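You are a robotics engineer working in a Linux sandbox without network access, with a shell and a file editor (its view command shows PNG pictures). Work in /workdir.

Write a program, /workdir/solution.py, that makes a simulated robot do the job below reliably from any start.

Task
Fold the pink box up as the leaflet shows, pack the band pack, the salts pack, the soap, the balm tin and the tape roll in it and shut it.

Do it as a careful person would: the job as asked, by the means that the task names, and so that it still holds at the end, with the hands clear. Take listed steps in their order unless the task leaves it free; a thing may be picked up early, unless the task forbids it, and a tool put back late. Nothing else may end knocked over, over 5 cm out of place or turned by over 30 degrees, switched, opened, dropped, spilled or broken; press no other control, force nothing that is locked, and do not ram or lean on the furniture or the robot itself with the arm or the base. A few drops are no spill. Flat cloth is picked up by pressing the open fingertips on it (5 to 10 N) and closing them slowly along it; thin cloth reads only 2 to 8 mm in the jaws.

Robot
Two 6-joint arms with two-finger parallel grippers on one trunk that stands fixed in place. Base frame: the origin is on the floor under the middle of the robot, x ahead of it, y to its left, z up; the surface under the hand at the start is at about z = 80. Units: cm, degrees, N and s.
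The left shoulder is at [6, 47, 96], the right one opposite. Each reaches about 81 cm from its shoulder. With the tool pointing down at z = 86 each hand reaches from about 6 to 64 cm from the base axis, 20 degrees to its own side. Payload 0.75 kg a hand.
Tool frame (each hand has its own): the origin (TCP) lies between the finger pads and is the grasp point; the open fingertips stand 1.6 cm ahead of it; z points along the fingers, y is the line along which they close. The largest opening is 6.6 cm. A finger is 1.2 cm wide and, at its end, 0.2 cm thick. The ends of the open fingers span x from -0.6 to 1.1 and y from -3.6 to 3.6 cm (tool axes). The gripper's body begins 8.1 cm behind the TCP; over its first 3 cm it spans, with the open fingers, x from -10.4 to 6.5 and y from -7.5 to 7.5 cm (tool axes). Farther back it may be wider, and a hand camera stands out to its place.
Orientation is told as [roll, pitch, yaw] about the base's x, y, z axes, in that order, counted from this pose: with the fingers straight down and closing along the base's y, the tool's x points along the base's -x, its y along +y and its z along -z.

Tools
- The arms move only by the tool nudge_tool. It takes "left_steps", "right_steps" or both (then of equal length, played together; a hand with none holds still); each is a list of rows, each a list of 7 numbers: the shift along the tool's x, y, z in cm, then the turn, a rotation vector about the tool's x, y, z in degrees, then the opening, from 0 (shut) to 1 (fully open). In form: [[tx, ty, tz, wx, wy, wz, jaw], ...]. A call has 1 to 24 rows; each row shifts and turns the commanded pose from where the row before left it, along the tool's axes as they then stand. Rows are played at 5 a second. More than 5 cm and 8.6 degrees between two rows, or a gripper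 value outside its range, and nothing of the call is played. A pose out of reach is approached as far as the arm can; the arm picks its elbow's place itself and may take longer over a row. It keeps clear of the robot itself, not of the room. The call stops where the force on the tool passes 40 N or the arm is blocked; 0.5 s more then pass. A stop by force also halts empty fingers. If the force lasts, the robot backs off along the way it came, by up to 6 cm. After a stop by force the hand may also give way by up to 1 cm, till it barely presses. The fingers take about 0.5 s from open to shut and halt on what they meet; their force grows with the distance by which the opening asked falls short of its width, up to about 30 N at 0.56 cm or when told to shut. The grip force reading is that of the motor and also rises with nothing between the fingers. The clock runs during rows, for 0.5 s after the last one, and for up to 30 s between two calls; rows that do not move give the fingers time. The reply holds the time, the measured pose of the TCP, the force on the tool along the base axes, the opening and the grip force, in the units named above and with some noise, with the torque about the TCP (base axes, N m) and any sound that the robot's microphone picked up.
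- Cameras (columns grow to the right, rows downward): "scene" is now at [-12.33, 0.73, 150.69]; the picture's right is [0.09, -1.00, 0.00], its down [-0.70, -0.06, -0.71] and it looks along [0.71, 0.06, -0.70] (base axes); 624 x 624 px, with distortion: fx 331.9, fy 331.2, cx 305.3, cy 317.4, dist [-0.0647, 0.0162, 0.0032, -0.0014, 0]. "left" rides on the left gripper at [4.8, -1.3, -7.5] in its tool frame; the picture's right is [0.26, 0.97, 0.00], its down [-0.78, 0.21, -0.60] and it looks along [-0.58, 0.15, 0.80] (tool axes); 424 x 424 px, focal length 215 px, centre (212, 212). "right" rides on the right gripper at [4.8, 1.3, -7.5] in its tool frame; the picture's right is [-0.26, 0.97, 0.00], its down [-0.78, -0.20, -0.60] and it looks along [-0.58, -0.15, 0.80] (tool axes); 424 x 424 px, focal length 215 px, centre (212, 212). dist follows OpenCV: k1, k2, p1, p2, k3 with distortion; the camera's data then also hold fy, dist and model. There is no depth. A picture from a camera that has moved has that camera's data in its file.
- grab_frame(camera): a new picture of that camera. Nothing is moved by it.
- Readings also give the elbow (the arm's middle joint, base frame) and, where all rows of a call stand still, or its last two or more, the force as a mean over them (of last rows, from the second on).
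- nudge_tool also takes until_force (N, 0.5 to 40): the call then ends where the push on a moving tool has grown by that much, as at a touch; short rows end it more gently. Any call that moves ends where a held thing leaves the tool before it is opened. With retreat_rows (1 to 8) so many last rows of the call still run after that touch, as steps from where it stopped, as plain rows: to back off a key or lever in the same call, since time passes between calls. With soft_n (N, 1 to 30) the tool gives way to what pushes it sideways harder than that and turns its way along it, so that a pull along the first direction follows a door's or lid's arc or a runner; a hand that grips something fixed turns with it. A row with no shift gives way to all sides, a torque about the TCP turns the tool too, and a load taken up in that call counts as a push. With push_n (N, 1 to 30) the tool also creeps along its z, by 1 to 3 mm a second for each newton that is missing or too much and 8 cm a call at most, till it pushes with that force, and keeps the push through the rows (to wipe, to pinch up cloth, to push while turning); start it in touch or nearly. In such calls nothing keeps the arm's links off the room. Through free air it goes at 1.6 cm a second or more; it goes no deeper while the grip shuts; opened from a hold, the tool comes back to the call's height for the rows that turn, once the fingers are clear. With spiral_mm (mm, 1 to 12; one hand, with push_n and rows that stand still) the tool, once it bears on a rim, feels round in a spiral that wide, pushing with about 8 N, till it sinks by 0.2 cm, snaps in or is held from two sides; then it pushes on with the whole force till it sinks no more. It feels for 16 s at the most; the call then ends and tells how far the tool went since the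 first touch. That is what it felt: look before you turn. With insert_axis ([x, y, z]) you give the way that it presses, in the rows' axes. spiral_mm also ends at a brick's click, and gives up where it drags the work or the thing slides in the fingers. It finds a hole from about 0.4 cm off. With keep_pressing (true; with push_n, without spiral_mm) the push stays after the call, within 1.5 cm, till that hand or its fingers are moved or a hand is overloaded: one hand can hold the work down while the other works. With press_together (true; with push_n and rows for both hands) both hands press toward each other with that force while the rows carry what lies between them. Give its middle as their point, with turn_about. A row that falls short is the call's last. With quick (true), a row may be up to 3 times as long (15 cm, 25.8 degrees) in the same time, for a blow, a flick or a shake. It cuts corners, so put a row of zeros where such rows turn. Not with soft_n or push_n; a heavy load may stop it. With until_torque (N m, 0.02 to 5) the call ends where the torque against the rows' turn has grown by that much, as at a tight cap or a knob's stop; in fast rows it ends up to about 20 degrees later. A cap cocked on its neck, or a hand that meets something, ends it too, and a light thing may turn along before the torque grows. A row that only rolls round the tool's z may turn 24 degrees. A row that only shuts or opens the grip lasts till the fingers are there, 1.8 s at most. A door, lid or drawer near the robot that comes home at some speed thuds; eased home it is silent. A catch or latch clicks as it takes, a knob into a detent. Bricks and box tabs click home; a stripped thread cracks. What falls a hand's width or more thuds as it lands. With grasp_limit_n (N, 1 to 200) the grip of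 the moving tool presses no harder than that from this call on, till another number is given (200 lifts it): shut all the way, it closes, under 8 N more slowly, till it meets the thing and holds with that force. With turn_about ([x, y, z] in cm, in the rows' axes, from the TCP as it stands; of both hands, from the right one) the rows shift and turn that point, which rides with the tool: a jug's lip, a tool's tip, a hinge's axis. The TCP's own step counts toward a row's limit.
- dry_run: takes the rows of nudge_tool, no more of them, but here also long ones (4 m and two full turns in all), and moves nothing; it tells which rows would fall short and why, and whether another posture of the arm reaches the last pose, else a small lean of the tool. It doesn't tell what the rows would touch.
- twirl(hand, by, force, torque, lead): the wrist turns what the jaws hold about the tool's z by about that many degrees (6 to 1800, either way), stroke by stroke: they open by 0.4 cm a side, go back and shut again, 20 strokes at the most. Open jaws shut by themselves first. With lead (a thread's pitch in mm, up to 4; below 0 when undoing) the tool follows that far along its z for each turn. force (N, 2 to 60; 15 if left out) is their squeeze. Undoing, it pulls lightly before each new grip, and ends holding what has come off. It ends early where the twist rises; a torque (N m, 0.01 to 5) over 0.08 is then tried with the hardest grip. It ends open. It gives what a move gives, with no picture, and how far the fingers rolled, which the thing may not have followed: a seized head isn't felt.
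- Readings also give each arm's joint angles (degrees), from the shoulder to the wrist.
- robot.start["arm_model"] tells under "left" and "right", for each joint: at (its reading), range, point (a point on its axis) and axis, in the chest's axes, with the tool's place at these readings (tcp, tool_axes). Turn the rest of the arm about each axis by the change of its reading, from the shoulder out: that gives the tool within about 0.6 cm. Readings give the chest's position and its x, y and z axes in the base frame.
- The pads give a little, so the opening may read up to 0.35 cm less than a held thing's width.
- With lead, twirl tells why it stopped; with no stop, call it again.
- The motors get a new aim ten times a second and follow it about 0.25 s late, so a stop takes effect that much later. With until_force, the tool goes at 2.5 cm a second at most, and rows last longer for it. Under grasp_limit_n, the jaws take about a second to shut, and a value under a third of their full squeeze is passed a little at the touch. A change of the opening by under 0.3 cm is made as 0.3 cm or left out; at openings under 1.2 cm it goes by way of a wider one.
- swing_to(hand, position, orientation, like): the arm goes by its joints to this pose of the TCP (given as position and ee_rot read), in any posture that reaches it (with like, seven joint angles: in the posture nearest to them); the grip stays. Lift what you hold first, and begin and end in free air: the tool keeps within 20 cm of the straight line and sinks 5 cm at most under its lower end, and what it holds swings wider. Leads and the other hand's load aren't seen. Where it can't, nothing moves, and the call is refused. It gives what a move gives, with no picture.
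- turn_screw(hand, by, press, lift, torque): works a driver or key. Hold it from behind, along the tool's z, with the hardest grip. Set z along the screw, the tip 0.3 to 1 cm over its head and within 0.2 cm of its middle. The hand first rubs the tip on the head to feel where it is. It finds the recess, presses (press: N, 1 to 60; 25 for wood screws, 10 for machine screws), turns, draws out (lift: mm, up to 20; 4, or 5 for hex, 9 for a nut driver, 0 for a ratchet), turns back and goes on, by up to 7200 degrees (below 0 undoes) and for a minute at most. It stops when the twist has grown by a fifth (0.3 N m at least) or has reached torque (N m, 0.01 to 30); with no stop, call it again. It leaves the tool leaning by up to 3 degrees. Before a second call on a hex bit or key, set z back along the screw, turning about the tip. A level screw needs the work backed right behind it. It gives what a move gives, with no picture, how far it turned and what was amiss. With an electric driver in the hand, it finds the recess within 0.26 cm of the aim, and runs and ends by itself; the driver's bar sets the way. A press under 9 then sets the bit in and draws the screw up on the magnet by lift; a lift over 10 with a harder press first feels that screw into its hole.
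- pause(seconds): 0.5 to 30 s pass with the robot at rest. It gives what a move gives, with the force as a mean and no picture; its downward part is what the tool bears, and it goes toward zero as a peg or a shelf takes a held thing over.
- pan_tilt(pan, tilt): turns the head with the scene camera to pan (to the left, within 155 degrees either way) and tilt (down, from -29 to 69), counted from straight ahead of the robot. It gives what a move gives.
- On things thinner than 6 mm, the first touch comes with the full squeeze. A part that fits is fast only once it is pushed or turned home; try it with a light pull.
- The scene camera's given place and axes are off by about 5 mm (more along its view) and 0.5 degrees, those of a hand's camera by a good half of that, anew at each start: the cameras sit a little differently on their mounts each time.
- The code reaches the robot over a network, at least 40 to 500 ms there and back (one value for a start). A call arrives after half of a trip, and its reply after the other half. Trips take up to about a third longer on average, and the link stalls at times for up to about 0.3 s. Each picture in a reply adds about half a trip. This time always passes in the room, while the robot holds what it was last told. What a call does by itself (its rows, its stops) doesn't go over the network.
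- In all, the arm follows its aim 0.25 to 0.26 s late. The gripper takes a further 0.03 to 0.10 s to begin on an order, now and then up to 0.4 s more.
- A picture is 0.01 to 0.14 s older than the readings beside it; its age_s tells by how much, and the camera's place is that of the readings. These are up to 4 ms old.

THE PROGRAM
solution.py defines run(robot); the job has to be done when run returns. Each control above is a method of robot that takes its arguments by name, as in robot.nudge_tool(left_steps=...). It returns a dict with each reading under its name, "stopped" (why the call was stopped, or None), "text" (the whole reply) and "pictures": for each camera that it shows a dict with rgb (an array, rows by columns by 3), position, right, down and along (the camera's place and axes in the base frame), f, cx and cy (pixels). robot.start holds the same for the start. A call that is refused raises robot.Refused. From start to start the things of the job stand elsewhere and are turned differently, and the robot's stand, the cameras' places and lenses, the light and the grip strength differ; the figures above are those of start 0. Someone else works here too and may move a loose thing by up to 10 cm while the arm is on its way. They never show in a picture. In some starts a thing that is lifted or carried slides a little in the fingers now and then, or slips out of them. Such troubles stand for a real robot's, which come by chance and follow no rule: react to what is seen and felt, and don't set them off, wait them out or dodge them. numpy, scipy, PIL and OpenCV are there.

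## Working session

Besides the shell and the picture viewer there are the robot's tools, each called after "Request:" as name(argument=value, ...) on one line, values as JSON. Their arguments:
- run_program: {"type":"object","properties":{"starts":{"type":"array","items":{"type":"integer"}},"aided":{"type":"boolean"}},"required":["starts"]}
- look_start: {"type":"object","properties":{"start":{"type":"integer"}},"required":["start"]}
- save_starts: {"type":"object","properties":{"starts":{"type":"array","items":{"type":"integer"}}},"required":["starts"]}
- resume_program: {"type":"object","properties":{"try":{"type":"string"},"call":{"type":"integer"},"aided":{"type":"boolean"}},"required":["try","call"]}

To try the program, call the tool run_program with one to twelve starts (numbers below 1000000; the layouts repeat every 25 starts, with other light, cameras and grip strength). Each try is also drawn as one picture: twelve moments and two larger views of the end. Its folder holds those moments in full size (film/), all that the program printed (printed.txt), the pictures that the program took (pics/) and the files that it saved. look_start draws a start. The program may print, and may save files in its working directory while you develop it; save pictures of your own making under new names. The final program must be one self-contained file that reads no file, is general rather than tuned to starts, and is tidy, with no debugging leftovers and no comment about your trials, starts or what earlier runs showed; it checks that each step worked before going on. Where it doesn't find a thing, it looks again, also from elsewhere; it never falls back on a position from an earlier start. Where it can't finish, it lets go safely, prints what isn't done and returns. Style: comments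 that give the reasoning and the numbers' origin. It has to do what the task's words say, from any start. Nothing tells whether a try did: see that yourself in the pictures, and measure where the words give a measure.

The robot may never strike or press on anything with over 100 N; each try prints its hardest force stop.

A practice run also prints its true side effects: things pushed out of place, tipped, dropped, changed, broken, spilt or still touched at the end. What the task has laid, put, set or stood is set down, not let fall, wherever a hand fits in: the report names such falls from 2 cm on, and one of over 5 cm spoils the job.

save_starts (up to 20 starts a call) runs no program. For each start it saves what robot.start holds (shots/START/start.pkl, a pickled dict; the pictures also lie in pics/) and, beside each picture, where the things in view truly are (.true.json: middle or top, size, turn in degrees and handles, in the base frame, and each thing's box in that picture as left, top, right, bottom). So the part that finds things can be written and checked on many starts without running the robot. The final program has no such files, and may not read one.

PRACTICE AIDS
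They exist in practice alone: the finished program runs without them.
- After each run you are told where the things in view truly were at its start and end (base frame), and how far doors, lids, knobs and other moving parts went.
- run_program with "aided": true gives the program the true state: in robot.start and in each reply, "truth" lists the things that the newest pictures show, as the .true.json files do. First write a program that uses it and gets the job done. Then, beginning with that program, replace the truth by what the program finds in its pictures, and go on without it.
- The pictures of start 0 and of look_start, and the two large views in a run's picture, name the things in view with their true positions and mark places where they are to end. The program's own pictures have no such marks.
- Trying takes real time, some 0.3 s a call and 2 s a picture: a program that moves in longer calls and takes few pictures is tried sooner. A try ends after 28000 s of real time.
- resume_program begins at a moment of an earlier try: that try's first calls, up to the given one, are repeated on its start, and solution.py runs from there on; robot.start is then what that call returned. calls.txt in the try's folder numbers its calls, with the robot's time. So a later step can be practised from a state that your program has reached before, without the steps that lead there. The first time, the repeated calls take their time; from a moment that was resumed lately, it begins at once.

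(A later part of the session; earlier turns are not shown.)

```bash
cd /workdir && cat src/40_moves.py src/50_job.py
```

```text
# ---------------------------------------------------------------- ways to fold a crease

LID_GRASP = -3.0     # both hands work the lid at this x, which the right one can still reach


def sin(degrees):
    return math.sin(math.radians(degrees))


def cos(degrees):
    return math.cos(math.radians(degrees))


def heading(degrees):
    return vec(cos(degrees), sin(degrees))


def bearing(v):
    return math.degrees(math.atan2(v[1], v[0]))


def ramp(a, b, rows):
    """From one pose to another in so many rows."""
    return [a.toward(b, (i + 1) / rows) for i in range(rows)]


class Section:
    """Hand poses in an upright plane: u runs from the origin along out, v up from the bench.

    The fingers close in that plane. side (+1 or -1) says on which side of it the hand's
    camera is, and lean tips the hand out of it, about the line between the fingertips.
    """

    def __init__(self, origin, out, side=1, lean=0.0):
        self.origin, self.out = vec(*origin[:2], TABLE), unit(out * vec(1, 1, 0))
        self.axis = np.cross(self.out, Z)
        x = side * self.axis
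        self.R = turn(self.out, lean) @ np.array([x, np.cross(-Z, x), -Z]).T

    def pose(self, u, v, tilt, gap, press=0.0, squeeze=0.0):
        """The inner fingertip is at (u, v); a positive tilt lifts the outer one."""
        T = turn(self.axis, tilt)
        tip = self.origin + u * self.out + v * Z + gap / 2 * (T @ self.out)
        return Pose(tip, T @ self.R, gap, press, squeeze)

    def pinning(self, inset, tilt, gap, press, squeeze=0.0):
        """The inner fingertip bears on the card at inset from the crease."""
        return self.pose(-inset, tip_height(tilt), tilt, gap, press, squeeze)


def tip_height(tilt):
    """Of a fingertip's inner corner on the card: tips are 0.2 cm thick, and touch 0.1 cm early."""
    return CARD + 0.1 + 0.2 * sin(max(tilt, 0))


def stroke_path(length, inset, start, end, tilt, steepest):
    """Fold angle, tilt and opening of the hand, step by step, from start to end.

    The inner fingertip holds the card down and the outer finger has the panel's edge.
    While the panel is within 45 degrees of the closing line, the pad's friction (about
    0.85) locks the edge on the finger, and only tilting the hand carries it up. After
    that the edge slides, and closing the jaws does the rest. Past the steepest tilt
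    the gripper's body would near the bench, so a flat panel takes several strokes.
    """
    def edge(angle):
        return vec(inset, CARD / 2 - tip_height(tilt)) + length * heading(angle)

    depth = edge(start) @ heading(tilt + 90)        # of the edge, up the finger
    steps, sliding = [], False
    for angle in np.append(np.arange(start, end - 3, 7.0), end):
        e = edge(angle)
        if not sliding:
            tilt = bearing(e) - math.degrees(math.asin(depth / np.linalg.norm(e)))
            sliding = angle - tilt > 45
            if tilt > steepest:
                break
        if sliding:
            # The edge stays a centimetre up the finger: a push low on the panel would shove the box.
            tilt = max(tilt, min(bearing(e) - 14, angle - 46, 45.0))
        if angle - tilt <= 90:
            gap = e @ heading(tilt) + CARD / 2 * sin(angle - tilt)
        elif e @ heading(tilt) > 0.1:
            # The fingertip has taken over from the finger's face and pushes on the panel.
            gap = (e @ heading(angle - 90) + CARD / 2) / sin(angle - tilt)
        else:
            break                                   # the edge has met the inner finger
        steps.append((angle, tilt, gap, sliding))
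    return steps


def spring_back(angle):
    """Where a crease comes to rest after being bent so far; it keeps more if held."""
    return max(0.0, 0.55 * (angle - 13))


def front_profile(wall, inner, reach):
    """Points of the front wall's outer face in its section: (u, v) of the wall's top, of
    the inner wall's top, and of the inner wall at reach from its top.

    wall and inner are the directions of the two walls; the strip between them halves the turn.
    """
    top = vec(0, CARD / 2) + WALL * heading(wall)
    strip = (wall + inner) / 2
    knee = top + (TOP_Y - INNER_Y) * heading(strip)
    return [point + CARD / 2 * heading(normal - 90) for point, normal in (
        (top, wall), (knee, strip), (knee + reach * heading(inner), inner))]


class LidPoses:
    """Hand poses at the lid, given the angles of the back wall, the lid and the tuck flap."""

    def __init__(self, box):
        self.section = Section(box.at(LID_GRASP, BACK_Y), box.R @ Y, -1)

    @staticmethod
    def corner(back, lid):
        """The crease between the lid and its flap."""
        return vec(0, CARD / 2) + WALL * heading(back) + (FLAP_Y - LID_Y) * heading(back + lid)

    def holding(self, back, lid, flap, gap=0.0, up=2.0):
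        """The jaws have the flap by its faces, with their tips so far from its crease."""
        tilt = back + lid + flap - 90
        inner = self.corner(back, lid) + up * heading(tilt + 90) - gap / 2 * heading(tilt)
        return self.section.pose(*inner, tilt, gap)

    def pushing(self, back, lid, tilt, gap=OPEN, inset=3.35, off=0.0, press=0.0):
        """The outer fingertip is on the lid's outer face, at inset from the flap's crease."""
        outer = (self.corner(back, lid) - inset * heading(back + lid)
                 + (CARD / 2 + off) * heading(back + lid - 90))
        return self.section.pose(*(outer - gap * heading(tilt)), tilt, gap, press)

    def tucking(self, lid, flap):
        """The inner fingertip is on the flap as well, 1.6 cm from its edge, and bends it in."""
        chord = (-3.35 * heading(90 + lid) + CARD / 2 * heading(lid)
                 - 2.4 * heading(90 + lid + flap) - CARD / 2 * heading(lid + flap))
        return self.pushing(90, lid, bearing(chord), np.linalg.norm(chord))


# ---------------------------------------------------------------- the job

PRESS = 12.0        # N on the fingertip that holds the card down; its friction must bear PINCH
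PINCH = 9.0         # N between the fingers while they carry a panel by its edge
CLEAR = TABLE + 9   # fingertips this high pass over every wall but the upright lid
GENTLE = 8.0        # N on the goods: their cartons are light
CARRY = 6.5         # cm that a carried thing is lifted: the walls are 5 cm high
PARKED = Pose([30, -35, 105], DOWN, OPEN)


class Job:
    def __init__(self, robot):
        self.robot = robot
        self.left, self.right = Arm(robot, "left"), Arm(robot, "right")
        self.box = None

    # ------------------------------------------------------------ folding

    def across(self, name, side=1, lean=0.0, beyond=0.0):
        """The section through the middle of a crease, or of a line so far beyond it."""
        panel = PANELS[name]
        R, t = self.box.frames()[panel.parent]
        middle = panel.pivot + beyond * panel.out
        if name.startswith("wing"):
            middle[1] = 22.2        # the wing's edge is straight only from 18.3 to 26.1
        return Section(R @ middle + t, R @ panel.out, side, lean)

    def grasp_for(self, name, tilts):
        """Side and lean with which the arm gets through the tilts at its ease."""
        def merit(grasp):
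            section = self.across(name, *grasp)
            ease = self.left.ease([section.pinning(1.5, t, 6.0, 0) for t in tilts])
            return min(ease, 8) - abs(grasp[1]) / 5 + ease / 100
        return max(((side, lean) for side in (1, -1) for lean in (0, 14, -14, 24, -24)), key=merit)

    def stroke(self, section, length, start, end, inset, hold, tilt):
        """One pinch of a panel between its edge and the card inside its crease.

        Returns by how many degrees a flat panel wants another tilt at the next try.
        """
        arm = self.left
        flat = start < 9
        # A flat panel's edge is held by the last millimetre or two of the fingertip, and
        # a hard pinch would squeeze it out.
        pinch, press = 7.0 if start < 25 else 11.0, self.press if flat else PRESS + 2
        inset = min(inset, OPEN - 0.55 - length * cos(start) - CARD / 2 * sin(start))
        steps = stroke_path(length, inset, start, end, tilt, 44 if flat else 53)
        # The outer finger comes down well outside the panel, and then moves in.
        wide = min(1.2, max(0.0, inset - 0.6)) if start > 35 else 2.0
        arm.move(section.pose(wide - inset, 6.5, tilt, OPEN), section.pose(wide - inset, 1.6, tilt, OPEN),
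                 section.pose(-inset, 1.1, tilt, OPEN))
        if start < 20:
            arm.settle(0.12, 2)
        arm.move(*ramp(arm.goal, section.pinning(inset, tilt, OPEN, press), 3))
        spare, amiss = 0.0, 0.0
        if not steps[0][3]:
            # The jaws close till the outer finger has the edge, and tell where it lies.
            before = arm.pose()
            stopped = not arm.move(arm.goal.but(squeeze=OPEN), rest=4, grasp_limit_n=12)
            now = arm.pose()
            slid = (now.tip - before.tip) @ section.out + (before.gap - now.gap) / 2
            spare = now.gap - steps[0][2]
            if start < 4 and spare < -1.0:
                amiss = -0.5        # the outer fingertip went over the card
            if stopped or start < 4 and slid > 0.8:
                amiss = 0.4         # it stuck on the bench, and the inner one slid
            self.trace("pinch tilt %.1f slid %.2f spare %.2f amiss %.1f" % (tilt, slid, spare, amiss))
            section.origin += section.out * ((now.tip - section.origin) @ section.out - now.gap / 2 + inset)
            arm.goal = section.pinning(inset, tilt, now.gap, press, 1.5)
        if not amiss:
            # While the edge is locked on the finger the jaws keep their force; once it
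            # slides, they have to close in step with the arm.
            path = [section.pinning(inset, t, gap + (0 if sliding else spare),
                                    min(press, PRESS + 2) if angle > 45 else press,
                                    0.1 if sliding else 0.7 if angle - t > 28 else 1.5)
                    for angle, t, gap, sliding in steps]
            slow = [pose for i, (a, b) in enumerate(zip(path, path[1:]))
                    for pose in ramp(a, b, 2 if i == 0 else 1)]
            done = arm.move(*ramp(arm.goal, path[0], 2), *slow, speed=6.5, grasp_limit_n=pinch)
            if done and hold:
                arm.wait(hold)
            if flat and not done:
                self.press -= 2
            self.trace("stroke %.0f>%.0f press %d pinch %.1f" % (start, steps[-1][0], press, pinch))
            # The panel is eased back to rest while the blank is still held, or it would jump.
            back = [section.pinning(inset, t, min(OPEN, gap + 0.4), 4) for angle, t, gap, _ in steps
                    if angle > spring_back(steps[-1][0]) - 7]
            if done:
                arm.move(*back[::-1], speed=8)
        # Jaws that open while tilted would drive the lower finger into the bench: lift first.
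        lifted = arm.goal.but(0.8 * Z, gap=arm.width, press=0.0, squeeze=0.0)
        arm.move(*ramp(arm.goal.but(gap=arm.width, squeeze=0.0), lifted, 2),
                 lifted.but(1.5 * Z, gap=min(OPEN, arm.width + 1.5)), section.pose(-inset, 7.5, 0, OPEN))
        return amiss

    def fold(self, name, least, end, hold=3.0):
        """Fold a panel till it stays at least so far up, bending it to end for that.

        The card keeps about 0.55 of a fold, and 0.6 of one that is held for some seconds.
        """
        arm = self.left
        crease, hinges, beyond, lead, inset = name, [name], 0.0, 0.0, None
        length = PANELS[name].length
        if name == "inner":         # the two creases of the wall's top act as one between them
            crease, hinges, beyond, length, inset = "top", ["top", "inner"], 0.33, 5.1, 4.0
        elif name == "front":       # the bent top of the wall serves as its edge
            length, lead, inset = 5.1, 0.0, 2.0
        grasp = self.grasp_for(crease, range(-3, 58, 10))
        if name == "flap":          # from close by, too few edges show to aim by
            arm.travel(self.across(crease, *grasp, beyond).pose(-8, 15, 0, OPEN), CLEAR)
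        else:
            arm.travel(self.across(crease, *grasp, beyond).pose(-2, 7.5, 0, OPEN), CLEAR)
        # On a flat panel the outer fingertip has to hover below the card's face: of the
        # 2.6 degrees that the card's thickness makes across the jaws, it takes four fifths.
        dip, self.press, near_misses = -2.5, 17.0, 0
        for _ in range(16):
            self.look(arm, hinges)
            angle = max(0.0, sum(self.box.angle[h] for h in hinges))
            # More strokes add next to nothing once two have gone the whole way.
            if angle >= least or angle >= least - 4 and near_misses >= 1:
                return
            near_misses += angle >= least - 6
            dip += self.stroke(self.across(crease, *grasp, beyond), length, angle + lead, end + lead,
                               inset or length + 0.2, hold if angle > 22 else 0,
                               min(1.0, dip + angle / 4))
            if name == "flap":
                arm.move(self.across(crease, *grasp, beyond).pose(-8, 15, 0, OPEN))
        raise Trouble("the %s panel would not fold" % name)

    def fold_ear(self, name, least):
        """One fingertip pins the floor in the corner and the other swings the ear round it."""
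        arm = self.left
        sx, sy = (1 if name[-1] == "+" else -1), (1 if name.startswith("back") else -1)

        def path():
            along, inward = self.box.R @ vec(0, -sy, 0), self.box.R @ vec(-sx, 0, 0)
            # The pinning finger also backs the side wall: were that to lean in, the ear
            # would dig into the floor. The finger widens by 2.3 cm toward the camera,
            # which faces the robot, so at the far wall it stands closer and leans.
            side = 1 if np.cross(-along, Z) @ (self.box.R @ X) < 0 else -1
            a, b, lean = (3.4, 1.2, 7.0 * sy) if sx > 0 else (3.4, 1.7, 0.0)
            swing = ((55, 6.5), (32, 6.5), (10, 6.5), (-10, 6.1), (-28, 5.3), (-44, 4.2),
                     (-56, 3.0), (-62, 1.7), (-64, 0.4))
            if self.box.angle[name] > 62:
                # To go farther, the ear has to pass the pin, and ends at the finger's back.
                a, b, lean = 3.6, 5.8, 0.0
                swing = ((16, 6.5), (24, 5.1), (38, 3.9), (56, 3.1), (74, 2.8), (84, 2.7))
            pin = self.box.at(sx * HALF_X, sy * EAR_Y) + a * along + b * inward
            return [Section(pin, -cos(t) * along - sin(t) * inward, side, lean).pinning(0, 3, gap, 9)
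                    for t, gap in swing]

        for attempt in range(5):
            arm.travel(path()[0].but(7 * Z, press=0), TABLE + 7)
            self.look(arm, [name, "side" + name[-1]])
            if self.box.angle[name] >= least:
                return
            poses = path()
            arm.move(poses[0].but(6 * Z, press=0), poses[0].but(0.8 * Z, press=0))
            done = arm.move(*ramp(arm.goal, poses[0], 2), *poses[1:], speed=6, rest=10, grasp_limit_n=9)
            self.trace("ear")
            if done:
                arm.move(*[p.but(press=4) for p in poses[-2:-5:-1]])
            arm.move(arm.goal.but(0.6 * Z, press=0), arm.goal.but(7 * Z, press=0))
            arm.grip(OPEN)
        raise Trouble("the %s would not fold" % name)

    def roll_front(self):
        """Raise the front wall and roll its inner wall over the ears.

        The wall springs back, so the right hand holds it up, with the inner wall half
        over, till the left hand has come from pinning the floor and squeezes it home.
        """
        left, right = self.left, self.right

        def vee(wall, gap, up, off, press=0.0):
            """The lower fingertip is on the wall's outer face, so far up it."""
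            lower = vec(0, CARD / 2) + up * heading(wall) + (CARD / 2 + off) * heading(wall - 90)
            return self.at_front(-8.5, side).pose(*(lower - gap * heading(tilt)), tilt, gap, press)

        side = -1
        for tilt in (-42, -46, -50, -54):       # a flatter hand reaches farther
            if right.ease([vee(45, OPEN, 3.8, 0), vee(90, 2, 3.8, 0)]) > 4:
                break
        pin = Pose(self.box.at(4, 4, CARD), self.box.R @ DOWN, 3.0, PRESS + 3)
        left.travel(pin.but(8 * Z, press=0), CLEAR)
        self.look(left, ["front"])
        pin.tip = self.box.at(4, 4, CARD)
        left.move(pin.but(0.8 * Z, press=0))
        left.move(*ramp(left.goal, pin, 3))
        wall = self.box.angle["front"]
        right.travel(vee(wall, OPEN, 9.5, 2.6), TABLE + 8)
        self.look(right, [], first=True)
        gap = 2.8
        right.move(vee(wall, gap, 6.5, 0.7))
        right.settle(0.2, 3)
        right.move(vee(wall, gap, 3.7, 0.5), speed=4)
        self.trace("vee tilt %d" % tilt, right)
        right.move(*[vee(a, gap, 3.7, -0.3 * (a > 85)) for a in np.linspace(wall, 90, 6)], speed=4, rest=2)
        self.trace("wall up", right)
        for up in (3.0, 2.3):
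            right.move(vee(90, gap, up, -0.3, 3), speed=2, rest=2)
        self.trace("half over", right)
        self.save("half")
        self.roll_inner()

    def roll_inner(self):
        """Swing the inner wall down between the jaws, with the outer finger at the wall's top."""
        left, right = self.left, self.right

        def cage(touch, tilt, slack=0.0, press=0.0, squeeze=0.0):
            gap = (vec(CARD / 2, WALL + CARD / 2) - touch) @ heading(tilt) + slack
            return self.at_front(8.5).pose(*touch, tilt, gap, press, squeeze)

        def on_face(inner, reach):
            return front_profile(90, inner, reach)[2]

        pin = left.goal
        left.move(*ramp(pin, pin.but(0.8 * Z, press=0), 2), pin.but(8.5 * Z, press=0))
        wide = cage(on_face(200, 3.3), 4, 1.2)
        left.move(wide.but(3.5 * Z))
        left.settle(0.15)
        left.move(wide, speed=6, grasp_limit_n=200)
        self.trace("straddled")
        # From 247 degrees on the tabs scrape over the floor and have to lift the wall's top.
        # That takes a push at the very edge, slanting upward, and some seconds.
        left.move(cage(on_face(214, 3.4), 6, 0.5), cage(on_face(230, 3.5), 9), cage(on_face(243, 3.6), 12),
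                  cage(vec(-2.8, 0.4), 14, press=3), speed=2, rest=2)
        self.trace("240")
        right.move(right.goal.but(self.box.R @ -Y * 0.5, press=0, gap=4.0))
        right.move(right.goal.but(-8 * right.goal.R[:, 2]))
        for tilt in (14, 22, -10):
            pose = cage(vec(-0.8, 0.5), tilt, squeeze=0.7)
            left.move(pose.but(gap=max(pose.gap, 0.9)), rest=4)
            for _ in range(4):
                self.trace("squeezed %d" % tilt)
                if left.width > left.goal.gap + 0.1:
                    left.wait(2.5)
            if left.width < left.goal.gap + 0.1:
                break
        left.move(cage(vec(-0.8, 0.9), 0, squeeze=0.9), speed=3, rest=8)
        self.trace("upright")
        left.move(left.goal.but(gap=3.5, squeeze=0), rest=2)
        left.move(left.goal.but(7 * Z))
        left.grip(OPEN)
        right.travel(PARKED, 100)
        self.look(left, ["front", "top", "inner"])

    def at_front(self, x, side=1):
        return Section(self.box.at(x, FRONT_Y), self.box.R @ -Y, side)

    def click_tabs(self):
        """Squeeze the foot of the double wall at each tab; home, it is 0.85 cm thick in the jaws."""
        arm, home = self.left, True
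        for x in (6, -6):
            foot = self.at_front(x).pose(-0.8, 1.0, 0, 1.0)
            arm.travel(foot.but(7 * Z, gap=OPEN), TABLE + 7)
            self.look(arm, [])
            foot = self.at_front(x).pose(-0.8, 1.0, 0, 1.0)
            wide = foot.but(self.box.R @ Y * 0.6, gap=5.0)
            arm.move(wide.but(6 * Z), wide, speed=8)
            arm.move(foot.but(squeeze=1.0), speed=2, rest=5, grasp_limit_n=200)
            self.trace("tab")
            home &= 0.5 < arm.width < 1.05
            arm.move(foot.but(gap=4.0), rest=2)
            arm.move(arm.goal.but(7 * Z))
        arm.grip(OPEN)
        self.look(arm, ["front", "top", "inner"])
        return home

    def drag(self, x, y, yaw):
        """Slide the blank, with both fingertips pressed on its floor."""
        arm = self.left
        arm.travel(Pose(self.box.at(0, 0, 7), self.box.R @ DOWN, OPEN), TABLE + 7)
        self.look(arm, [])
        start = Pose(self.box.at(0, 0, CARD), self.box.R @ DOWN, OPEN, 8)
        arm.move(start.but(0.8 * Z, press=0))
        arm.move(*ramp(arm.goal, start, 2), start.but(tip=vec(x, y, TABLE + CARD), R=turn(Z, yaw) @ DOWN), speed=5)
        self.trace("dragged")
        arm.move(arm.goal.but(7 * Z, press=0))
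        self.box = Box(x, y, yaw)



    def place(self, x, y, yaw):
        """Move the box by its near side wall."""
        arm = self.left
        goal = Box(x, y, yaw)

        def holding(box, side):
            return Section(box.at(-HALF_X, 0), box.R @ -X, side).pose(0, 2.8, 0, 0)

        side = max((1, -1), key=lambda s: arm.ease([holding(b, s) for b in (self.box, goal)]))
        arm.travel(holding(self.box, side).but(5 * Z, gap=OPEN), CLEAR)
        self.look(arm, ["side-"])
        start, end = holding(self.box, side), holding(goal, side)
        lean = self.box.R @ -X * 3.8 * cos(self.box.angle["side-"])
        arm.move(start.but(lean + 3.5 * Z, gap=5), start.but(lean, gap=5))
        arm.move(start, speed=4, rest=4, grasp_limit_n=14)
        # Lifted a little, the box rubs on the bench with its own weight only.
        arm.move(start.but(0.6 * Z), end.but(0.6 * Z), end, speed=6)
        arm.settle(0.2, 2)
        lean = goal.R @ -X * 3.8 * cos(self.box.angle["side-"])
        arm.move(end.but(lean, gap=5), speed=4)
        arm.move(end.but(lean + 5 * Z, gap=5), end.but(5 * Z, gap=OPEN))
        self.box.p, self.box.R = goal.p, goal.R
        self.look(arm, ["side-"])

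    def straighten(self, name):
        """Push a side wall upright, with the floor pinned: its crease's friction keeps it there."""
        arm = self.left
        side = self.grasp_for(name, [3])[0]
        arm.travel(self.across(name, side).pose(-2.8, 8, 0, OPEN), CLEAR)
        self.look(arm, [name])
        section = self.across(name, side)
        arm.move(section.pose(-2.8, 1.1, 4, OPEN))
        arm.move(*ramp(arm.goal, section.pinning(2.8, 4, OPEN, 9), 2), section.pinning(2.8, 4, 2.6, 9), speed=3,
                 rest=5, grasp_limit_n=6)
        self.trace("straight")
        arm.move(section.pinning(2.8, 4, 5.0, 4), section.pose(-2.8, 1.1, 4, OPEN), section.pose(-2.8, 8, 0, OPEN))
        self.look(arm, [name])
```

```bash
cd /workdir && cat src/35_goods.py src/55_pack.py src/57_lid.py
```

```text
# ---------------------------------------------------------------- the goods

COMPASS = np.array([(math.cos(a), math.sin(a)) for a in np.arange(24) * math.pi / 12])


class Good:
    """A thing to pack: its size (cm), its colour, and its place in the box's frame.

    p is the middle of its underside, and yaw the direction of its length.
    """

    def __init__(self, name, size, hues, slot, lid_only=False):
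        self.name, self.size, self.hues, self.slot = name, vec(*size), hues, slot
        self.round, self.lid_only = size[0] == size[1], lid_only
        self.p, self.yaw = None, 0.0

    def held(self, p, side, lean, gap=0.0):
        """The hand on it as it lies at p. The hand leans toward side, where its camera is.

        The fingertips stay above the tray's rim, which stands 0.6 cm over its floor.
        """
        height = max(0.75, self.size[2] - 1.45) + 0.5 * sin(lean)
        return Pose(p + height * Z, turn(Z, side - 180) @ turn(Y, -lean) @ DOWN, gap)

    def corners(self, size):
        """Points whose hull is the coloured part of the thing."""
        if self.round:
            # The tin's colour is on a label, 0.2 cm inside its rim.
            outline = COMPASS * (size[0] / 2 - 0.2 * self.lid_only)
        else:
            outline = size[:2] / 2 * np.array([(1, 1), (1, -1), (-1, -1), (-1, 1)])
        levels = [size[2]] if self.lid_only else [0.0, size[2]]
        return np.array([(*xy, z) for xy in outline for z in levels])

    def patches(self, view):
        """Outlines of the patches of its hue, at several depths of colour, as the light varies."""
        hue, saturation, value = cv2.split(cv2.cvtColor(
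            cv2.GaussianBlur(view.rgb.astype(np.float32), (0, 0), 0.7), cv2.COLOR_RGB2HSV))
        depth = saturation * np.sqrt(value / np.percentile(value, 90))
        depth *= (hue > self.hues[0]) & (hue < self.hues[1])
        for level in (0.12, 0.18, 0.26, 0.35, 0.43, 0.5, 0.57):
            raw = (depth > level).astype(np.uint8)
            # The coloured fringes of edges are rubbed out, and the white print is closed over.
            mask = cv2.morphologyEx(raw, cv2.MORPH_CLOSE, disc(3 if view.arm else 1))
            mask = cv2.morphologyEx(mask, cv2.MORPH_OPEN, disc(2 if view.arm else 1))
            for outline in cv2.findContours(mask, cv2.RETR_EXTERNAL, cv2.CHAIN_APPROX_SIMPLE)[0]:
                hull = cv2.convexHull(outline)
                if cv2.contourArea(hull) > (200 if view.arm else 40):
                    inside = cv2.fillConvexPoly(np.zeros_like(raw), hull, 1) > 0
                    # A patch at a level far below its own colour has merged with something.
                    if raw[inside].mean() > 0.55 and np.percentile(depth[inside], 80) > max(0.22, 1.15 * level):
                        yield hull[:, 0].astype(float)

    def match(self, view, outline, size, z):
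        """Place and turn the thing so that it reaches as far as the patch in every direction.

        Returns the misfit in cm, the place and the yaw. Its height is free by a few mm.
        """
        extent = (outline @ COMPASS.T).max(0) + 0.4
        ray = view.rays((outline.min(0) + outline.max(0)) / 2)[0]
        if ray[2] > -0.2:
            return math.inf, None, 0.0
        middle = view.p + ray * (z + size[2] / 2 - view.p[2]) / ray[2]
        scale, corners = view.depth(middle) / view.f[0], self.corners(size)
        span = (extent[:12] + extent[12:]).max() * scale / np.linalg.norm(size[:2])
        if not (0.4 < span < 1.8 and 15 < middle[0] < 68 and -45 < middle[1] < 60):
            return math.inf, None, 0.0

        def miss(s):
            points = corners @ turn(Z, s[3]).T + s[:3]
            return ((view.project(points) @ COMPASS.T).max(0) - extent) * scale

        def prior(s):
            return vec(0, 0, (s[2] - z) / 2, 0)

        best = (math.inf, None, 0.0)
        for yaw in (0.0,) if self.round else (0.0, 45.0, 90.0, 135.0):
            s = vec(*middle[:2], z, yaw)
            for _ in range(7):
                r = miss(s)
                J = np.array([(miss(s + e) - r) / e.sum() for e in np.diag([0.02, 0.02, 0.02, 0.5])]).T
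                w = 1 / (1 + (r / 0.3) ** 2)        # a hidden corner must not pull
                s -= np.linalg.solve((J.T * w) @ J + np.diag([1e-3, 1e-3, 0.5, 1e-4]), (J.T * w) @ r + prior(s))
            misfit = np.abs(miss(s)).mean() + 0.1 * abs(s[2] - z)
            if misfit < best[0]:
                best = misfit, s[:3], wrap(s[3], 180)
        return best

    def find(self, view, within=None):
        """Look for it in a picture, on the bench and, if told so, near where it last was."""
        found = []
        for outline in self.patches(view):
            # Bench, box floor and tray lie within 0.4 cm of each other.
            misfit, p, yaw = self.match(view, outline, self.size, TABLE + 0.3)
            if misfit < 0.4:
                away = 0.0 if self.p is None else np.linalg.norm((p - self.p)[:2])
                if within is None or away < within:
                    found.append((misfit + 0.005 * away, p, yaw))
        if found:
            self.misfit, self.p, self.yaw = min(found, key=lambda f: f[0])
        return bool(found)


def make_goods():
    """Hues are in degrees. The slots leave room for the fingers on both sides of each thing."""
    return [Good("band pack", (7.0, 4.0, 2.2), (140, 205), (-4.2, 2.9)),
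            Good("salts pack", (5.6, 4.0, 2.4), (248, 310), (-5.6, -2.7)),
            Good("soap", (6.2, 3.6, 1.9), (14, 44), (4.2, 2.9)),
            Good("balm tin", (4.4, 4.4, 1.9), (42, 70), (0.8, -2.7), lid_only=True),
            Good("tape roll", (4.6, 4.6, 2.5), (205, 247), (6.5, -2.7))]




    # ------------------------------------------------------------ packing

    def view(self, arm=None):
        name = arm.name if arm else "scene"
        return View(self.robot.grab_frame(camera=name)["pictures"][name], arm)

    def search(self, good):
        """Look for a thing with the head, and then with each hand from above the bench."""
        self.left.travel(Pose(self.box.at(-2, 10, 16), self.box.R @ DOWN, OPEN), CLEAR)
        if good.find(self.view()):
            return
        for arm, y in ((self.left, 6), (self.right, -14), (self.right, -28)):
            for x in (32, 44):
                arm.travel(Pose([x, y, TABLE + 16], DOWN, OPEN), TABLE + 16)
                seen = good.find(self.view(arm))
                if seen or x == 44 and arm is self.right:
                    self.right.travel(PARKED, TABLE + 16)
                if seen:
                    return
            self.left.travel(Pose(self.box.at(-2, 10, 16), self.box.R @ DOWN, OPEN), CLEAR)
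        raise Trouble("the %s is nowhere to be seen" % good.name)

    def way_to_hold(self, arm, good, steepest, also=None):
        """Side and least lean with which the arm gets at a thing, and also at a place for it."""
        home = arm.chain.shoulder - good.p
        side = math.degrees(math.atan2(home[1], home[0]))
        if not good.round:
            side += wrap(good.yaw - side, 180)
        for lean in range(0, steepest + 1, 5):
            for s in (side, side + 180)[:2 if lean == 0 else 1]:
                poses = [good.held(good.p, s, lean)] + ([good.held(*also, lean)] if also else [])
                if all(arm.ease([pose.but(8 * Z), pose]) > 2 for pose in poses):
                    return s, lean
        return None

    def pick(self, arm, good, side, lean):
        """Take a thing up, unless it is not where it was last seen."""
        pose = good.held(good.p, side, lean, OPEN)
        arm.travel(pose.but(-6.5 * pose.R[:, 2]), CLEAR)
        before, yaw = good.p, good.yaw
        if not good.find(self.view(arm), within=14):
            good.p = None
            return False
        turned = 0.0 if good.round else wrap(good.yaw - yaw, 180)
        self.trace("found %s %s %.0f m%.2f side %.0f lean %d" % (good.name, good.p, good.yaw, good.misfit, side, lean), arm)
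        if np.linalg.norm((good.p - before)[:2]) > 3 or abs(turned) > 15:
            return False
        pose = good.held(good.p, side + turned, lean, min(OPEN, good.size[1] + 1.6))
        arm.move(pose.but(-2.6 * pose.R[:, 2]))
        arm.settle(0.15, 2)
        if arm.move(pose, speed=6):
            arm.move(pose.but(gap=0), rest=3, grasp_limit_n=GENTLE)
            self.trace("gripped", arm)
            if abs(arm.width - good.size[1] + 0.1) < 0.55:
                return True
        arm.grip(pose.gap)
        arm.move(arm.goal.but(7 * Z))
        return False

    def put(self, arm, good, p, side, lean):
        """Set down what the hand holds. It is pushed a millimetre home, so that it cannot drop."""
        pose = good.held(p, side, lean)
        arm.move(pose.but(CARRY * Z), carrying=True)
        arm.move(pose.but(1.2 * Z), speed=8, carrying=True)
        arm.settle(0.2, 1)
        arm.move(pose.but(-0.1 * Z), speed=4, rest=2)
        self.trace("down", arm)
        arm.move(arm.goal.but(gap=good.size[1] + 0.8), rest=2)
        arm.move(arm.goal.but(-3.5 * pose.R[:, 2]), arm.goal.but(-8.5 * pose.R[:, 2]))
        arm.grip(OPEN)
        good.p, good.yaw = p, side

    def pack(self, good):
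        left, right = self.left, self.right
        for _ in range(8):
            if good.p is None:
                self.search(good)
            slot = self.box.at(*good.slot, CARD), self.box.yaw + 180
            way = self.way_to_hold(left, good, 30, slot)
            if way:
                if self.pick(left, good, *way):
                    lean = way[1]
                    left.travel(good.held(*slot, lean).but((CARRY + 2) * Z), TABLE + CARRY + 1, 18, True)
                    self.look(left, [])
                    self.put(left, good, self.box.at(*good.slot, CARD), self.box.yaw + 180, lean)
                    ok = good.find(self.view(left), within=4)
                    self.trace("packed %s %s" % (ok, (good.p - self.box.p) @ self.box.R))
                    self.snap("left")
                    if ok:
                        return
            else:
                # The right hand brings it to the free bench between the tray and the box.
                spot = self.handover, -110.0
                way = self.way_to_hold(right, good, 35, spot)
                if not way:
                    raise Trouble("the %s is out of reach" % good.name)
                left.travel(Pose(self.box.at(-2, 6, 16), self.box.R @ DOWN, OPEN), CLEAR)
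                if self.pick(right, good, *way):
                    right.travel(good.held(*spot, way[1]).but(CARRY * Z), TABLE + CARRY, 18, True)
                    self.put(right, good, *spot, way[1])
                right.travel(PARKED, TABLE + 14)
        raise Trouble("the %s could not be packed" % good.name)

    def pack_all(self):
        self.goods = make_goods()
        self.left.travel(Pose(self.box.at(-2, 10, 16), self.box.R @ DOWN, OPEN), CLEAR)
        view = self.view()
        for good in self.goods:
            if not good.find(view):
                self.search(good)
            self.trace("seen %s %s %.0f" % (good.name, good.p, good.yaw))
        places = np.array([good.p for good in self.goods])
        self.handover = vec(max(36, places[:, 0].min() + 2), max(2, places[:, 1].max() + 11), TABLE)
        for good in self.goods:
            self.pack(good)

    # ------------------------------------------------------------ shutting

    def chock(self, y, z):
        """The right hand's open fingertips, as a stop before the front wall."""
        for lean in (40, 44, 48, 52):
            # The gripper's body sinks as the hand leans.
            pose = Pose(self.box.at(LID_GRASP, FRONT_Y, 2.8 + 0.12 * (lean - 40)),
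                        self.box.R @ turn(Z, 90) @ turn(Y, -lean) @ DOWN, OPEN)
            if self.right.ease([pose]) > 2:
                break
        return pose.but(self.box.R @ vec(0, y, z))

    def look_at_lid(self, hinges):
        high = LidPoses.corner(self.box.angle["back"], self.box.angle["lid"])[1] + 13
        self.left.travel(LidPoses(self.box).section.pose(12, max(15, high), 0, OPEN), CLEAR)
        self.look(self.left, hinges)
        return [self.box.angle[name] for name in ("back", "lid", "flap")]

    def raise_back(self):
        """Swing the lid up by its flap, along the arc that bends the back wall's crease.

        A fresh crease is stiff till it yields, and soft from then on. The one that yields
        first takes the whole bend, and pushing the lid over works only if that is this one.
        """
        arm, at, flap = self.left, LidPoses(self.box), self.box.angle["flap"]
        back, lid = self.box.angle["back"], self.box.angle["lid"]
        arm.travel(at.holding(back, lid, flap, 4.0, 6.5), CLEAR)
        arm.move(at.holding(back, lid, flap, 4.0), speed=6)
        arm.move(at.holding(back, lid, flap), rest=3, grasp_limit_n=12)
        self.trace("flap held")
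        arc = [(6, 6), (12, 10)] + [(b, 10) for b in range(20, 71, 10)]
        if arm.move(*[at.holding(b, l, flap) for b, l in arc if b > back], speed=5):
            arm.wait(8)
            self.trace("back up")
            arm.move(*[at.holding(b, l, flap) for b, l in ((58, 6), (48, 3), (40, 0))], speed=8)
        arm.grip(4.0)
        arm.move(arm.goal.but(-5 * arm.goal.R[:, 2]))

    def push_over(self):
        """Push the back wall up and the lid down, tuck the flap in and press the lid home."""
        arm, at = self.left, LidPoses(self.box)
        back, lid = self.box.angle["back"], self.box.angle["lid"]

        def behind(b, l, **place):
            return at.pushing(b, l, max(-70, b + l - 160), **place)

        arm.travel(behind(back, lid, inset=-5, off=2.5), TABLE + 20)
        arm.move(behind(back, lid, off=1.2), speed=8)
        # The back wall goes first: its crease is the softer, and the push has more leverage on it.
        way = [(b, l) for b, l in ((40, 13), (55, 17), (70, 22), (80, 32)) if b + l > back + lid]
        done = arm.move(*[behind(b, l) for b, l in way + [(86, 42)]], speed=7)
        self.trace("over")
        self.right.move(self.chock(-4, 1.2))
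        self.right.travel(PARKED, TABLE + 6)
        done = done and arm.move(*[at.tucking(l, f) for l, f in (
            (48, 45), (55, 65), (60, 90), (66, 108), (72, 108), (77, 106))], speed=3)
        self.trace("tucked")
        if done:
            arm.move(at.pushing(90, 82, 8, 4.5), at.pushing(90, 88, -8, 6), at.pushing(90, 90, -10, 6), speed=2)
            self.trace("down")
            # Held for a while, the creases lose some of the spring that the flap has to bear.
            arm.move(at.pushing(90, 90, -10, 6, press=4), rest=3)
            arm.wait(10)
            self.trace("pressed")
        arm.move(arm.goal.but(1.5 * Z, press=0), arm.goal.but(5 * Z, press=0, gap=OPEN), speed=3)
        arm.move(arm.goal.but(14 * Z))

    def shut(self):
        left, right = self.left, self.right
        self.look_at_lid(["flap"])
        right.travel(self.chock(-5, 6.2), TABLE + 9)
        self.look(right, [])
        right.move(self.chock(-1.8, 0))
        right.settle(0.2, 2)
        right.move(self.chock(-0.3, 0), speed=3)
        self.look_at_lid([])
        self.save("chocked")
        self.raise_back()
        self.box.angle.update(back=26, lid=9)
        self.look_at_lid(["back", "lid", "flap"])
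        self.save("raised")
        self.push_over()
        self.box.angle.update(back=89, lid=92, flap=88)
        self.look(left, ["back", "lid", "flap"])
```

```bash
cd /workdir && cat src/dbg.py src/dev_job.py src/x14.py src/x15.py src/x16.py; cat seq.py; ls runs | tail -30; df -h . | tail -1
```

```text
import pickle, time
np.set_printoptions(precision=2, suppress=True, linewidth=220)
def draw(view, box, k=1.5, text=''):
    im = cv2.resize(view.rgb[..., ::-1].copy(), None, fx=k, fy=k, interpolation=cv2.INTER_CUBIC)
    if box is not None:
        e = Edges(view, box)
        if len(e.uv):
            v, known = e.response(np.array([-1., 0, 1]))
            for uv, c, val, kn in zip(e.uv, e.crease, v.max(1), known[:, 1]):
                col = (128, 128, 128) if not kn else (0, 0, 255) if val < .3 else (255, 100, 0) if c else (0, 200, 0)
                cv2.circle(im, tuple(int(round(x * 8)) for x in (uv + .5) * k - .5), 12, col, -1, cv2.LINE_AA, 3)
    for i, t in enumerate(text.split('\n')):
        cv2.putText(im, t, (3, 14 + 15 * i), 0, .45, (0, 0, 0), 3); cv2.putText(im, t, (3, 14 + 15 * i), 0, .45, (0, 255, 255), 1)
    return im
TRUE = {'left side': 'side-', 'right side': 'side+', 'left front ear': 'front ear-', 'right front ear': 'front ear+', 'left back ear': 'back ear-', 'right back ear': 'back ear+',
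        'front wall': 'front', 'wall top': 'top', 'inner wall': 'inner', 'back wall': 'back', 'lid': 'lid', 'lid flap': 'flap', 'left lid wing': 'wing-', 'right lid wing': 'wing+'}
def true_angles(reply):
    return {TRUE[d['name'][9:]]: d['now'] for d in reply.get('truth', []) if d['name'][9:] in TRUE and d['name'].startswith('pink box')}
def true_box(reply):
    for d in reply.get('truth', []):
        if d['name'] == 'pink box': return d['centre'], d['yaw'], d['tilt']
def brief(a, least=1.5): return ' '.join('%s=%.0f' % (k.replace(' ear', 'E'), v) for k, v in a.items() if abs(v) >= least)
class Counted:
    def __init__(s, robot, n=0): s._r = robot; s.n = n; s.start = robot.start; s.Refused = robot.Refused; s.last = robot.start
    def __getattr__(s, k):
        f = getattr(s._r, k)
        def g(**kw):
            r = f(**kw); s.n += 1; s.last = r
            if r.get('stopped'): print('   STOP', s.n, r['stopped'][:110])
            for l in r['text'].split('\n'):
                if re.search('click|thud|sound|heard|crack|microphone', l) and not l.startswith('truth'): print('   SOUND', s.n, l[:150])
            if 'out of reach' in r['text']: print('   REACH', s.n)
            return r
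        return g
def packpic(p): return dict(p, rgb=cv2.imencode('.png', p['rgb'])[1])
KEEP = ('clicks', 'command', 'q_command', 'learnt', 'twist', 'offset', 'mount', 'q')
class Dev(Job):
    def __init__(s, robot):
        super().__init__(Counted(robot)); s.ims = []; s.log = []; s.verbose = False
        for a in (s.left, s.right):
            def mv(*p, _a=a, _m=a.move, **k):
                r = _m(*p, **k)
                if s.verbose: s.trace('mv%d P%.0f lead%s' % (s.robot.n, _a.goal.press, np.degrees(_a.q_command - _a.q).round(1)), _a)
                return r
            a.move = mv
    def save(s, label):
        st = dict(n=s.robot.n, extra={k: getattr(s, k) for k in ('home',) if hasattr(s, k)}, box=(s.box.p, s.box.R, s.box.angle), arms=[({k: getattr(a, k) for k in KEEP}, vars(a.goal), a.reply['text'] and {k: v for k, v in a.reply.items() if k != 'pictures'}) for a in (s.left, s.right)])
        pickle.dump(st, open('state_%s.pkl' % label, 'wb')); print('== saved', label, 'call', s.robot.n, 't', s.left.reply['time_s'])
    def load(s, run, label):
        st = pickle.load(open('/workdir/runs/%s/state_%s.pkl' % (run, label), 'rb'))
        vars(s).update(st.get('extra', {})); s.robot.n = st['n']; s.box = Box(0, 0, 0); s.box.p, s.box.R, s.box.angle = st['box']
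        for a, (d, g, reply) in zip((s.left, s.right), st['arms']):
            a.take(reply); vars(a).update(d); a.goal = Pose(**g)
    def begin(s):
        st = s.robot.start
        for a in (s.left, s.right): a.mount = find_mount(View(st['pictures'][a.name], a))
        v = View(st['pictures']['scene']); b, _ = find_blank(v)
        v.spread = np.r_[np.radians([.1] * 3), [.1] * 3]
        s.box = fit([v], b, slide=2, spin=4, reach=(5, 3, 2, 2))
        s.look(s.left, [], first=True, pic=st['pictures']['left'])
        s.right.travel(Pose([30, -35, 105], DOWN, OPEN), 100)
    def look(s, arm, hinges, first=False, pic=None):
        tr = {}; tb = None; before = dict(s.box.angle); guess = s.box.p.copy(), s.box.R.copy()
        scene = s.robot.start['pictures'].get('scene')
        if pic is None:
            r2 = s.robot.grab_frame(camera='scene'); scene = r2['pictures']['scene']
            r = s.robot.grab_frame(camera=arm.name); pic = r['pictures'][arm.name]
            tr = dict(true_angles(r2), **true_angles(r)); tb = true_box(r) or true_box(r2); s.box.angle.update(tr)
            guess = s.box.p.copy(), s.box.R.copy()
            if tb: s.box.p, s.box.R = vec(*tb[0][:2], TABLE), turn(Z, tb[1])
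        v = View(pic, arm); v.spread = np.r_[np.radians([4 if first else 1.5] * 3), [.3] * 3]
        s.log.append(dict(n=s.robot.n, pic=packpic(pic), scene=packpic(scene), known=tr, first=first, reply={k: x for k, x in arm.reply.items() if k != 'pictures'}, arm=arm.name, cal=(arm.twist, arm.offset, arm.mount), p=guess[0], R=guess[1], before=before, true=dict(s.box.angle), tb=tb, hinges=hinges))
        s.box = fit([v], s.box, None, slide=1.5 if first and not tb else .2, spin=3 if first and not tb else .6, reach=(30, 20, 12, 7, 4, 2.5, 2.5))
        if s.box.quality > .5:
            arm.twist = rot(v.correction()[0]) @ arm.twist; arm.offset = v.pivot - arm.read_p; arm.goal = arm.pose().but(gap=arm.goal.gap)
        print('look', s.robot.n, 'q%.2f' % s.box.quality, s.box.count, 'tw', np.degrees(rotvec(arm.twist)).round(1), 'box', s.box.p[:2].round(1), '%.1f' % s.box.yaw, tb and (tb[0][:2], tb[1]), ' '.join('%s=%.0f' % (h, s.box.angle[h]) for h in hinges))
        s.ims.append(draw(v, s.box, 1.0, str(s.robot.n)))
    def snap(s, cam='scene'):
        r = s.robot.grab_frame(camera=cam); pic = r['pictures'][cam]; im = pic['rgb'][..., ::-1].copy()
        if cam == 'scene':
            u = np.clip(View(pic).project(s.box.at(0, 4, 3)).astype(int), 106, 624 - 106)
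            im = cv2.resize(im[u[1] - 106:u[1] + 106, u[0] - 106:u[0] + 106], None, fx=2, fy=2, interpolation=cv2.INTER_CUBIC)
        s.ims.append(im); print('snap', true_box(r), brief(true_angles(r)))
    def trace(s, text, arm=None):
        arm = arm or s.left; r = arm.reply; p, g = arm.pose(), arm.goal
        print('  ', text, 'err', (s.box.R.T @ (p.tip - g.tip)).round(1), 'w%.1f/%.1f' % (arm.width, g.gap), 'gf', r[arm.name + '_finger_force'], 'F', np.round(r[arm.name + '_force']).astype(int), (true_box(r) or [[0]])[0][:2], brief({k: v for k, v in true_angles(r).items() if abs(v - s.box.angle[k]) > 2}, 0))
    def end(s, n=4):
        ims = s.ims[-12:]
        while len(ims) % n: ims.append(ims[0] * 0)
        if ims: cv2.imwrite('sheet.png', np.vstack([np.hstack(ims[i:i + n]) for i in range(0, len(ims), n)]))
        pickle.dump(s.log, open('log.pkl', 'wb'))
        print(' ' * 2500)
def run(robot):
    J = Dev(robot)
    try: script(J)
    except Exception:
        import traceback; print(traceback.format_exc()[-900:])
    finally: J.end()
STEPS = ['side-', 'sides', 'ears', 'inner', 'front', 'placed', 'roll', 'tabs', 'far', 'near', 'station', 'packed', 'shut']
def script(J):
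    if FROM: J.load(*FROM)
    else:
        J.begin(); J.home = J.box.p[:2].copy()
    cx, cy0 = J.home
    near, cy, low = np.clip(cx, 39.5, 44.5), max(cy0 + 1.5, 22), max(22, cy0 - 9.5)
    def at(x, y):
        if abs(J.box.p[0] - x) > 1.2 or abs(J.box.p[1] - y) > 1.5 or abs(J.box.yaw) > 4: J.place(x, y, 0)
    for step in STEPS[STEPS.index(FROM[1]) + 1 if FROM else 0:STEPS.index(TO) + 1]:
        if step == 'side-':
            if J.left.ease([J.across('side-', *J.grasp_for('side-', range(-3, 58, 10))).pinning(1.5, t, 6, 0) for t in range(-3, 58, 10)]) < 0:
                J.drag(near, cy, J.box.yaw)
            J.fold('side-', 88, 150, 10)
        if step == 'sides': at(39.5, cy); J.fold('side+', 88, 150, 10)
        if step == 'ears':
            for e in ('front ear+', 'back ear+'): J.fold_ear(e, 62)
            at(near, cy)
            for e in ('front ear-', 'back ear-'): J.fold_ear(e, 62)
        if step == 'inner': at(39.5, cy); J.fold('inner', 70, 160)
        if step == 'front': J.fold('front', 38, 88)
        if step == 'placed': J.straighten('side+'); J.place(39.5, low, 0)
        if step == 'roll': J.roll_front()
        if step == 'tabs':
            if J.box.angle['front'] < 80 or not J.click_tabs(): raise Trouble('roll')
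        if step == 'far':
            at(39.5, low); J.fold_ear('back ear+', 86); J.fold('wing+', 93, 172, 8); J.fold('flap', 60, 130, 3)
        if step == 'near':
            at(near, low); J.fold_ear('back ear-', 86); J.fold('wing-', 93, 172, 8)
        if step == 'station': at(40, low)
        if step == 'packed': J.pack_all()
        if step == 'shut': J.shut()
        J.snap(); J.save(step)
def attempt(J, name, grasp, tilt, press, pinch, groups, tow=0, rebase=False):
    arm = J.left
    length, beyond, hs = PANELS[name].length, 0, [name]
    if name == 'top': length, beyond, hs = 5.1, .33, ['top', 'inner']
    arm.travel(J.across(name, *grasp, beyond).pose(-6, 11, 0, OPEN), 89); J.look(arm, [])
    s = J.across(name, *grasp, beyond); o0 = s.origin.copy()
    inset = min(2.5, OPEN - 0.55 - length)
    print('--', name, tilt, press, pinch, tow, rebase)
    def rep(text):
        now = arm.pose(); sg = np.sign(now.R[:, 1] @ s.out)
        rt = math.degrees(math.asin(now.R[2, 1] * sg)); tb = true_box(arm.reply)
        sh = (vec(*tb[0][:2], TABLE) - J.box.p) if tb else 0 * X
        i, o = (now.tip + k * sg * now.gap / 2 * now.R[:, 1] - o0 for k in (-1, 1))
        th = sum(true_angles(arm.reply).get(h, np.nan) for h in hs)
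        print('th%.1f w%.2f b%.1f g%.0f z%.0f' % (th, now.gap, sh @ s.out, arm.reply['left_finger_force'], arm.reply['left_force'][2]), end='|')
        return th
    arm.move(s.pose(1.2 - inset, 7, tilt, OPEN), s.pose(1.2 - inset, 1.6, tilt, OPEN), s.pose(-inset, 1.1, tilt, OPEN)); arm.settle(0.12, 2)
    arm.move(*ramp(arm.goal, s.pinning(inset, tilt, OPEN, 15), 3))
    arm.move(arm.goal.but(squeeze=2.5), rest=8, grasp_limit_n=pinch); rep('pinch')
    now = arm.pose()
    s.origin += s.out * ((now.tip - s.origin) @ s.out - now.gap / 2 + inset)
    if rebase: s.origin += s.axis * ((now.tip - s.origin) @ s.axis)
    arm.goal = s.pinning(inset, tilt, now.gap, 15, 1)
    for tilts in groups:
        arm.move(*[s.pinning(inset - tow * min(1, (t + 2) / 8), t, now.gap, press, 1) for t in tilts], speed=6.5)
        th = rep('t')
        if th < 3: break
    print()
    arm.move(s.pinning(inset, 0, now.gap + .4, 6))
    arm.move(s.pose(-inset, 1.1, 0, OPEN), s.pose(-inset, 2, 0, OPEN))
    return th
def script(J):
    J.load(*FROM)
    for name, G in (('top', [[0, 4, 8, 12, 16], [19], [22], [25], [30]]), ('flap', [[0, 3, 6, 9], [11], [13], [16], [22]]), ('wing+', [[0, 3, 6], [9], [12], [16], [22]])):
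        grasp = J.grasp_for(name, range(-3, 58, 10))
        for v in ((-2.5, 26, 11, G, .4), (-2.5, 26, 13, G, .4), (-2.5, 26, 11, G, 0), (-2.5, 26, 15, G, .4), (-2.5, 22, 9, G, 0), (-2.5, 22, 9, G, -.5)):
            if attempt(J, name, grasp, *v) > 3: break
def script(J):
    J.load(*FROM)
    J.roll_inner()
    if J.box.angle['front'] > 80: print(J.click_tabs())
import sys,re,glob
for d in sorted(glob.glob('/workdir/runs/%s_*'%sys.argv[1])):
    out=[]; last=None
    for l in open(d+'/printed.txt'):
        m=re.match(r'look \d+ q(\S+) .*\) (.*)',l)
        if m and m.group(2).strip():
            kv=re.findall(r'([a-z +-]+)=(-?\d+)',m.group(2)); k=kv[0][0].strip()
            out.append((('\n  '+k+': ') if k!=last else '')+'/'.join(v for _,v in kv)); last=k
        m=re.match(r'\s+pinch tilt (\S+) slid (\S+) spare (\S+) amiss (\S+)',l)
        if m and float(m.group(1))<0: out.append('[%s %.1f %.1f]'%(m.group(1),float(m.group(2)),float(m.group(3))))
        m=re.search(r'STOP.*at (\d+) N',l)
        if m: out.append('STOP'+m.group(1))
    print(d[-12:],' '.join(out).replace('\n ',' |') if len(sys.argv)>2 else ' '.join(out))
057_start0
057_start1
057_start10
057_start12
057_start18
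057_start21
057_start3
057_start7
058_start10
059_start10
060_start10
061_start10
062_start10
063_start7
064_start7
065_start3
066_start3
067_start0
067_start1
067_start10
067_start12
067_start14
067_start21
067_start3
067_start5
068_start10
069_start10
070_start0
071_start0
072_start0
/dev/vda        252G  3.6G   78G   5% /
```

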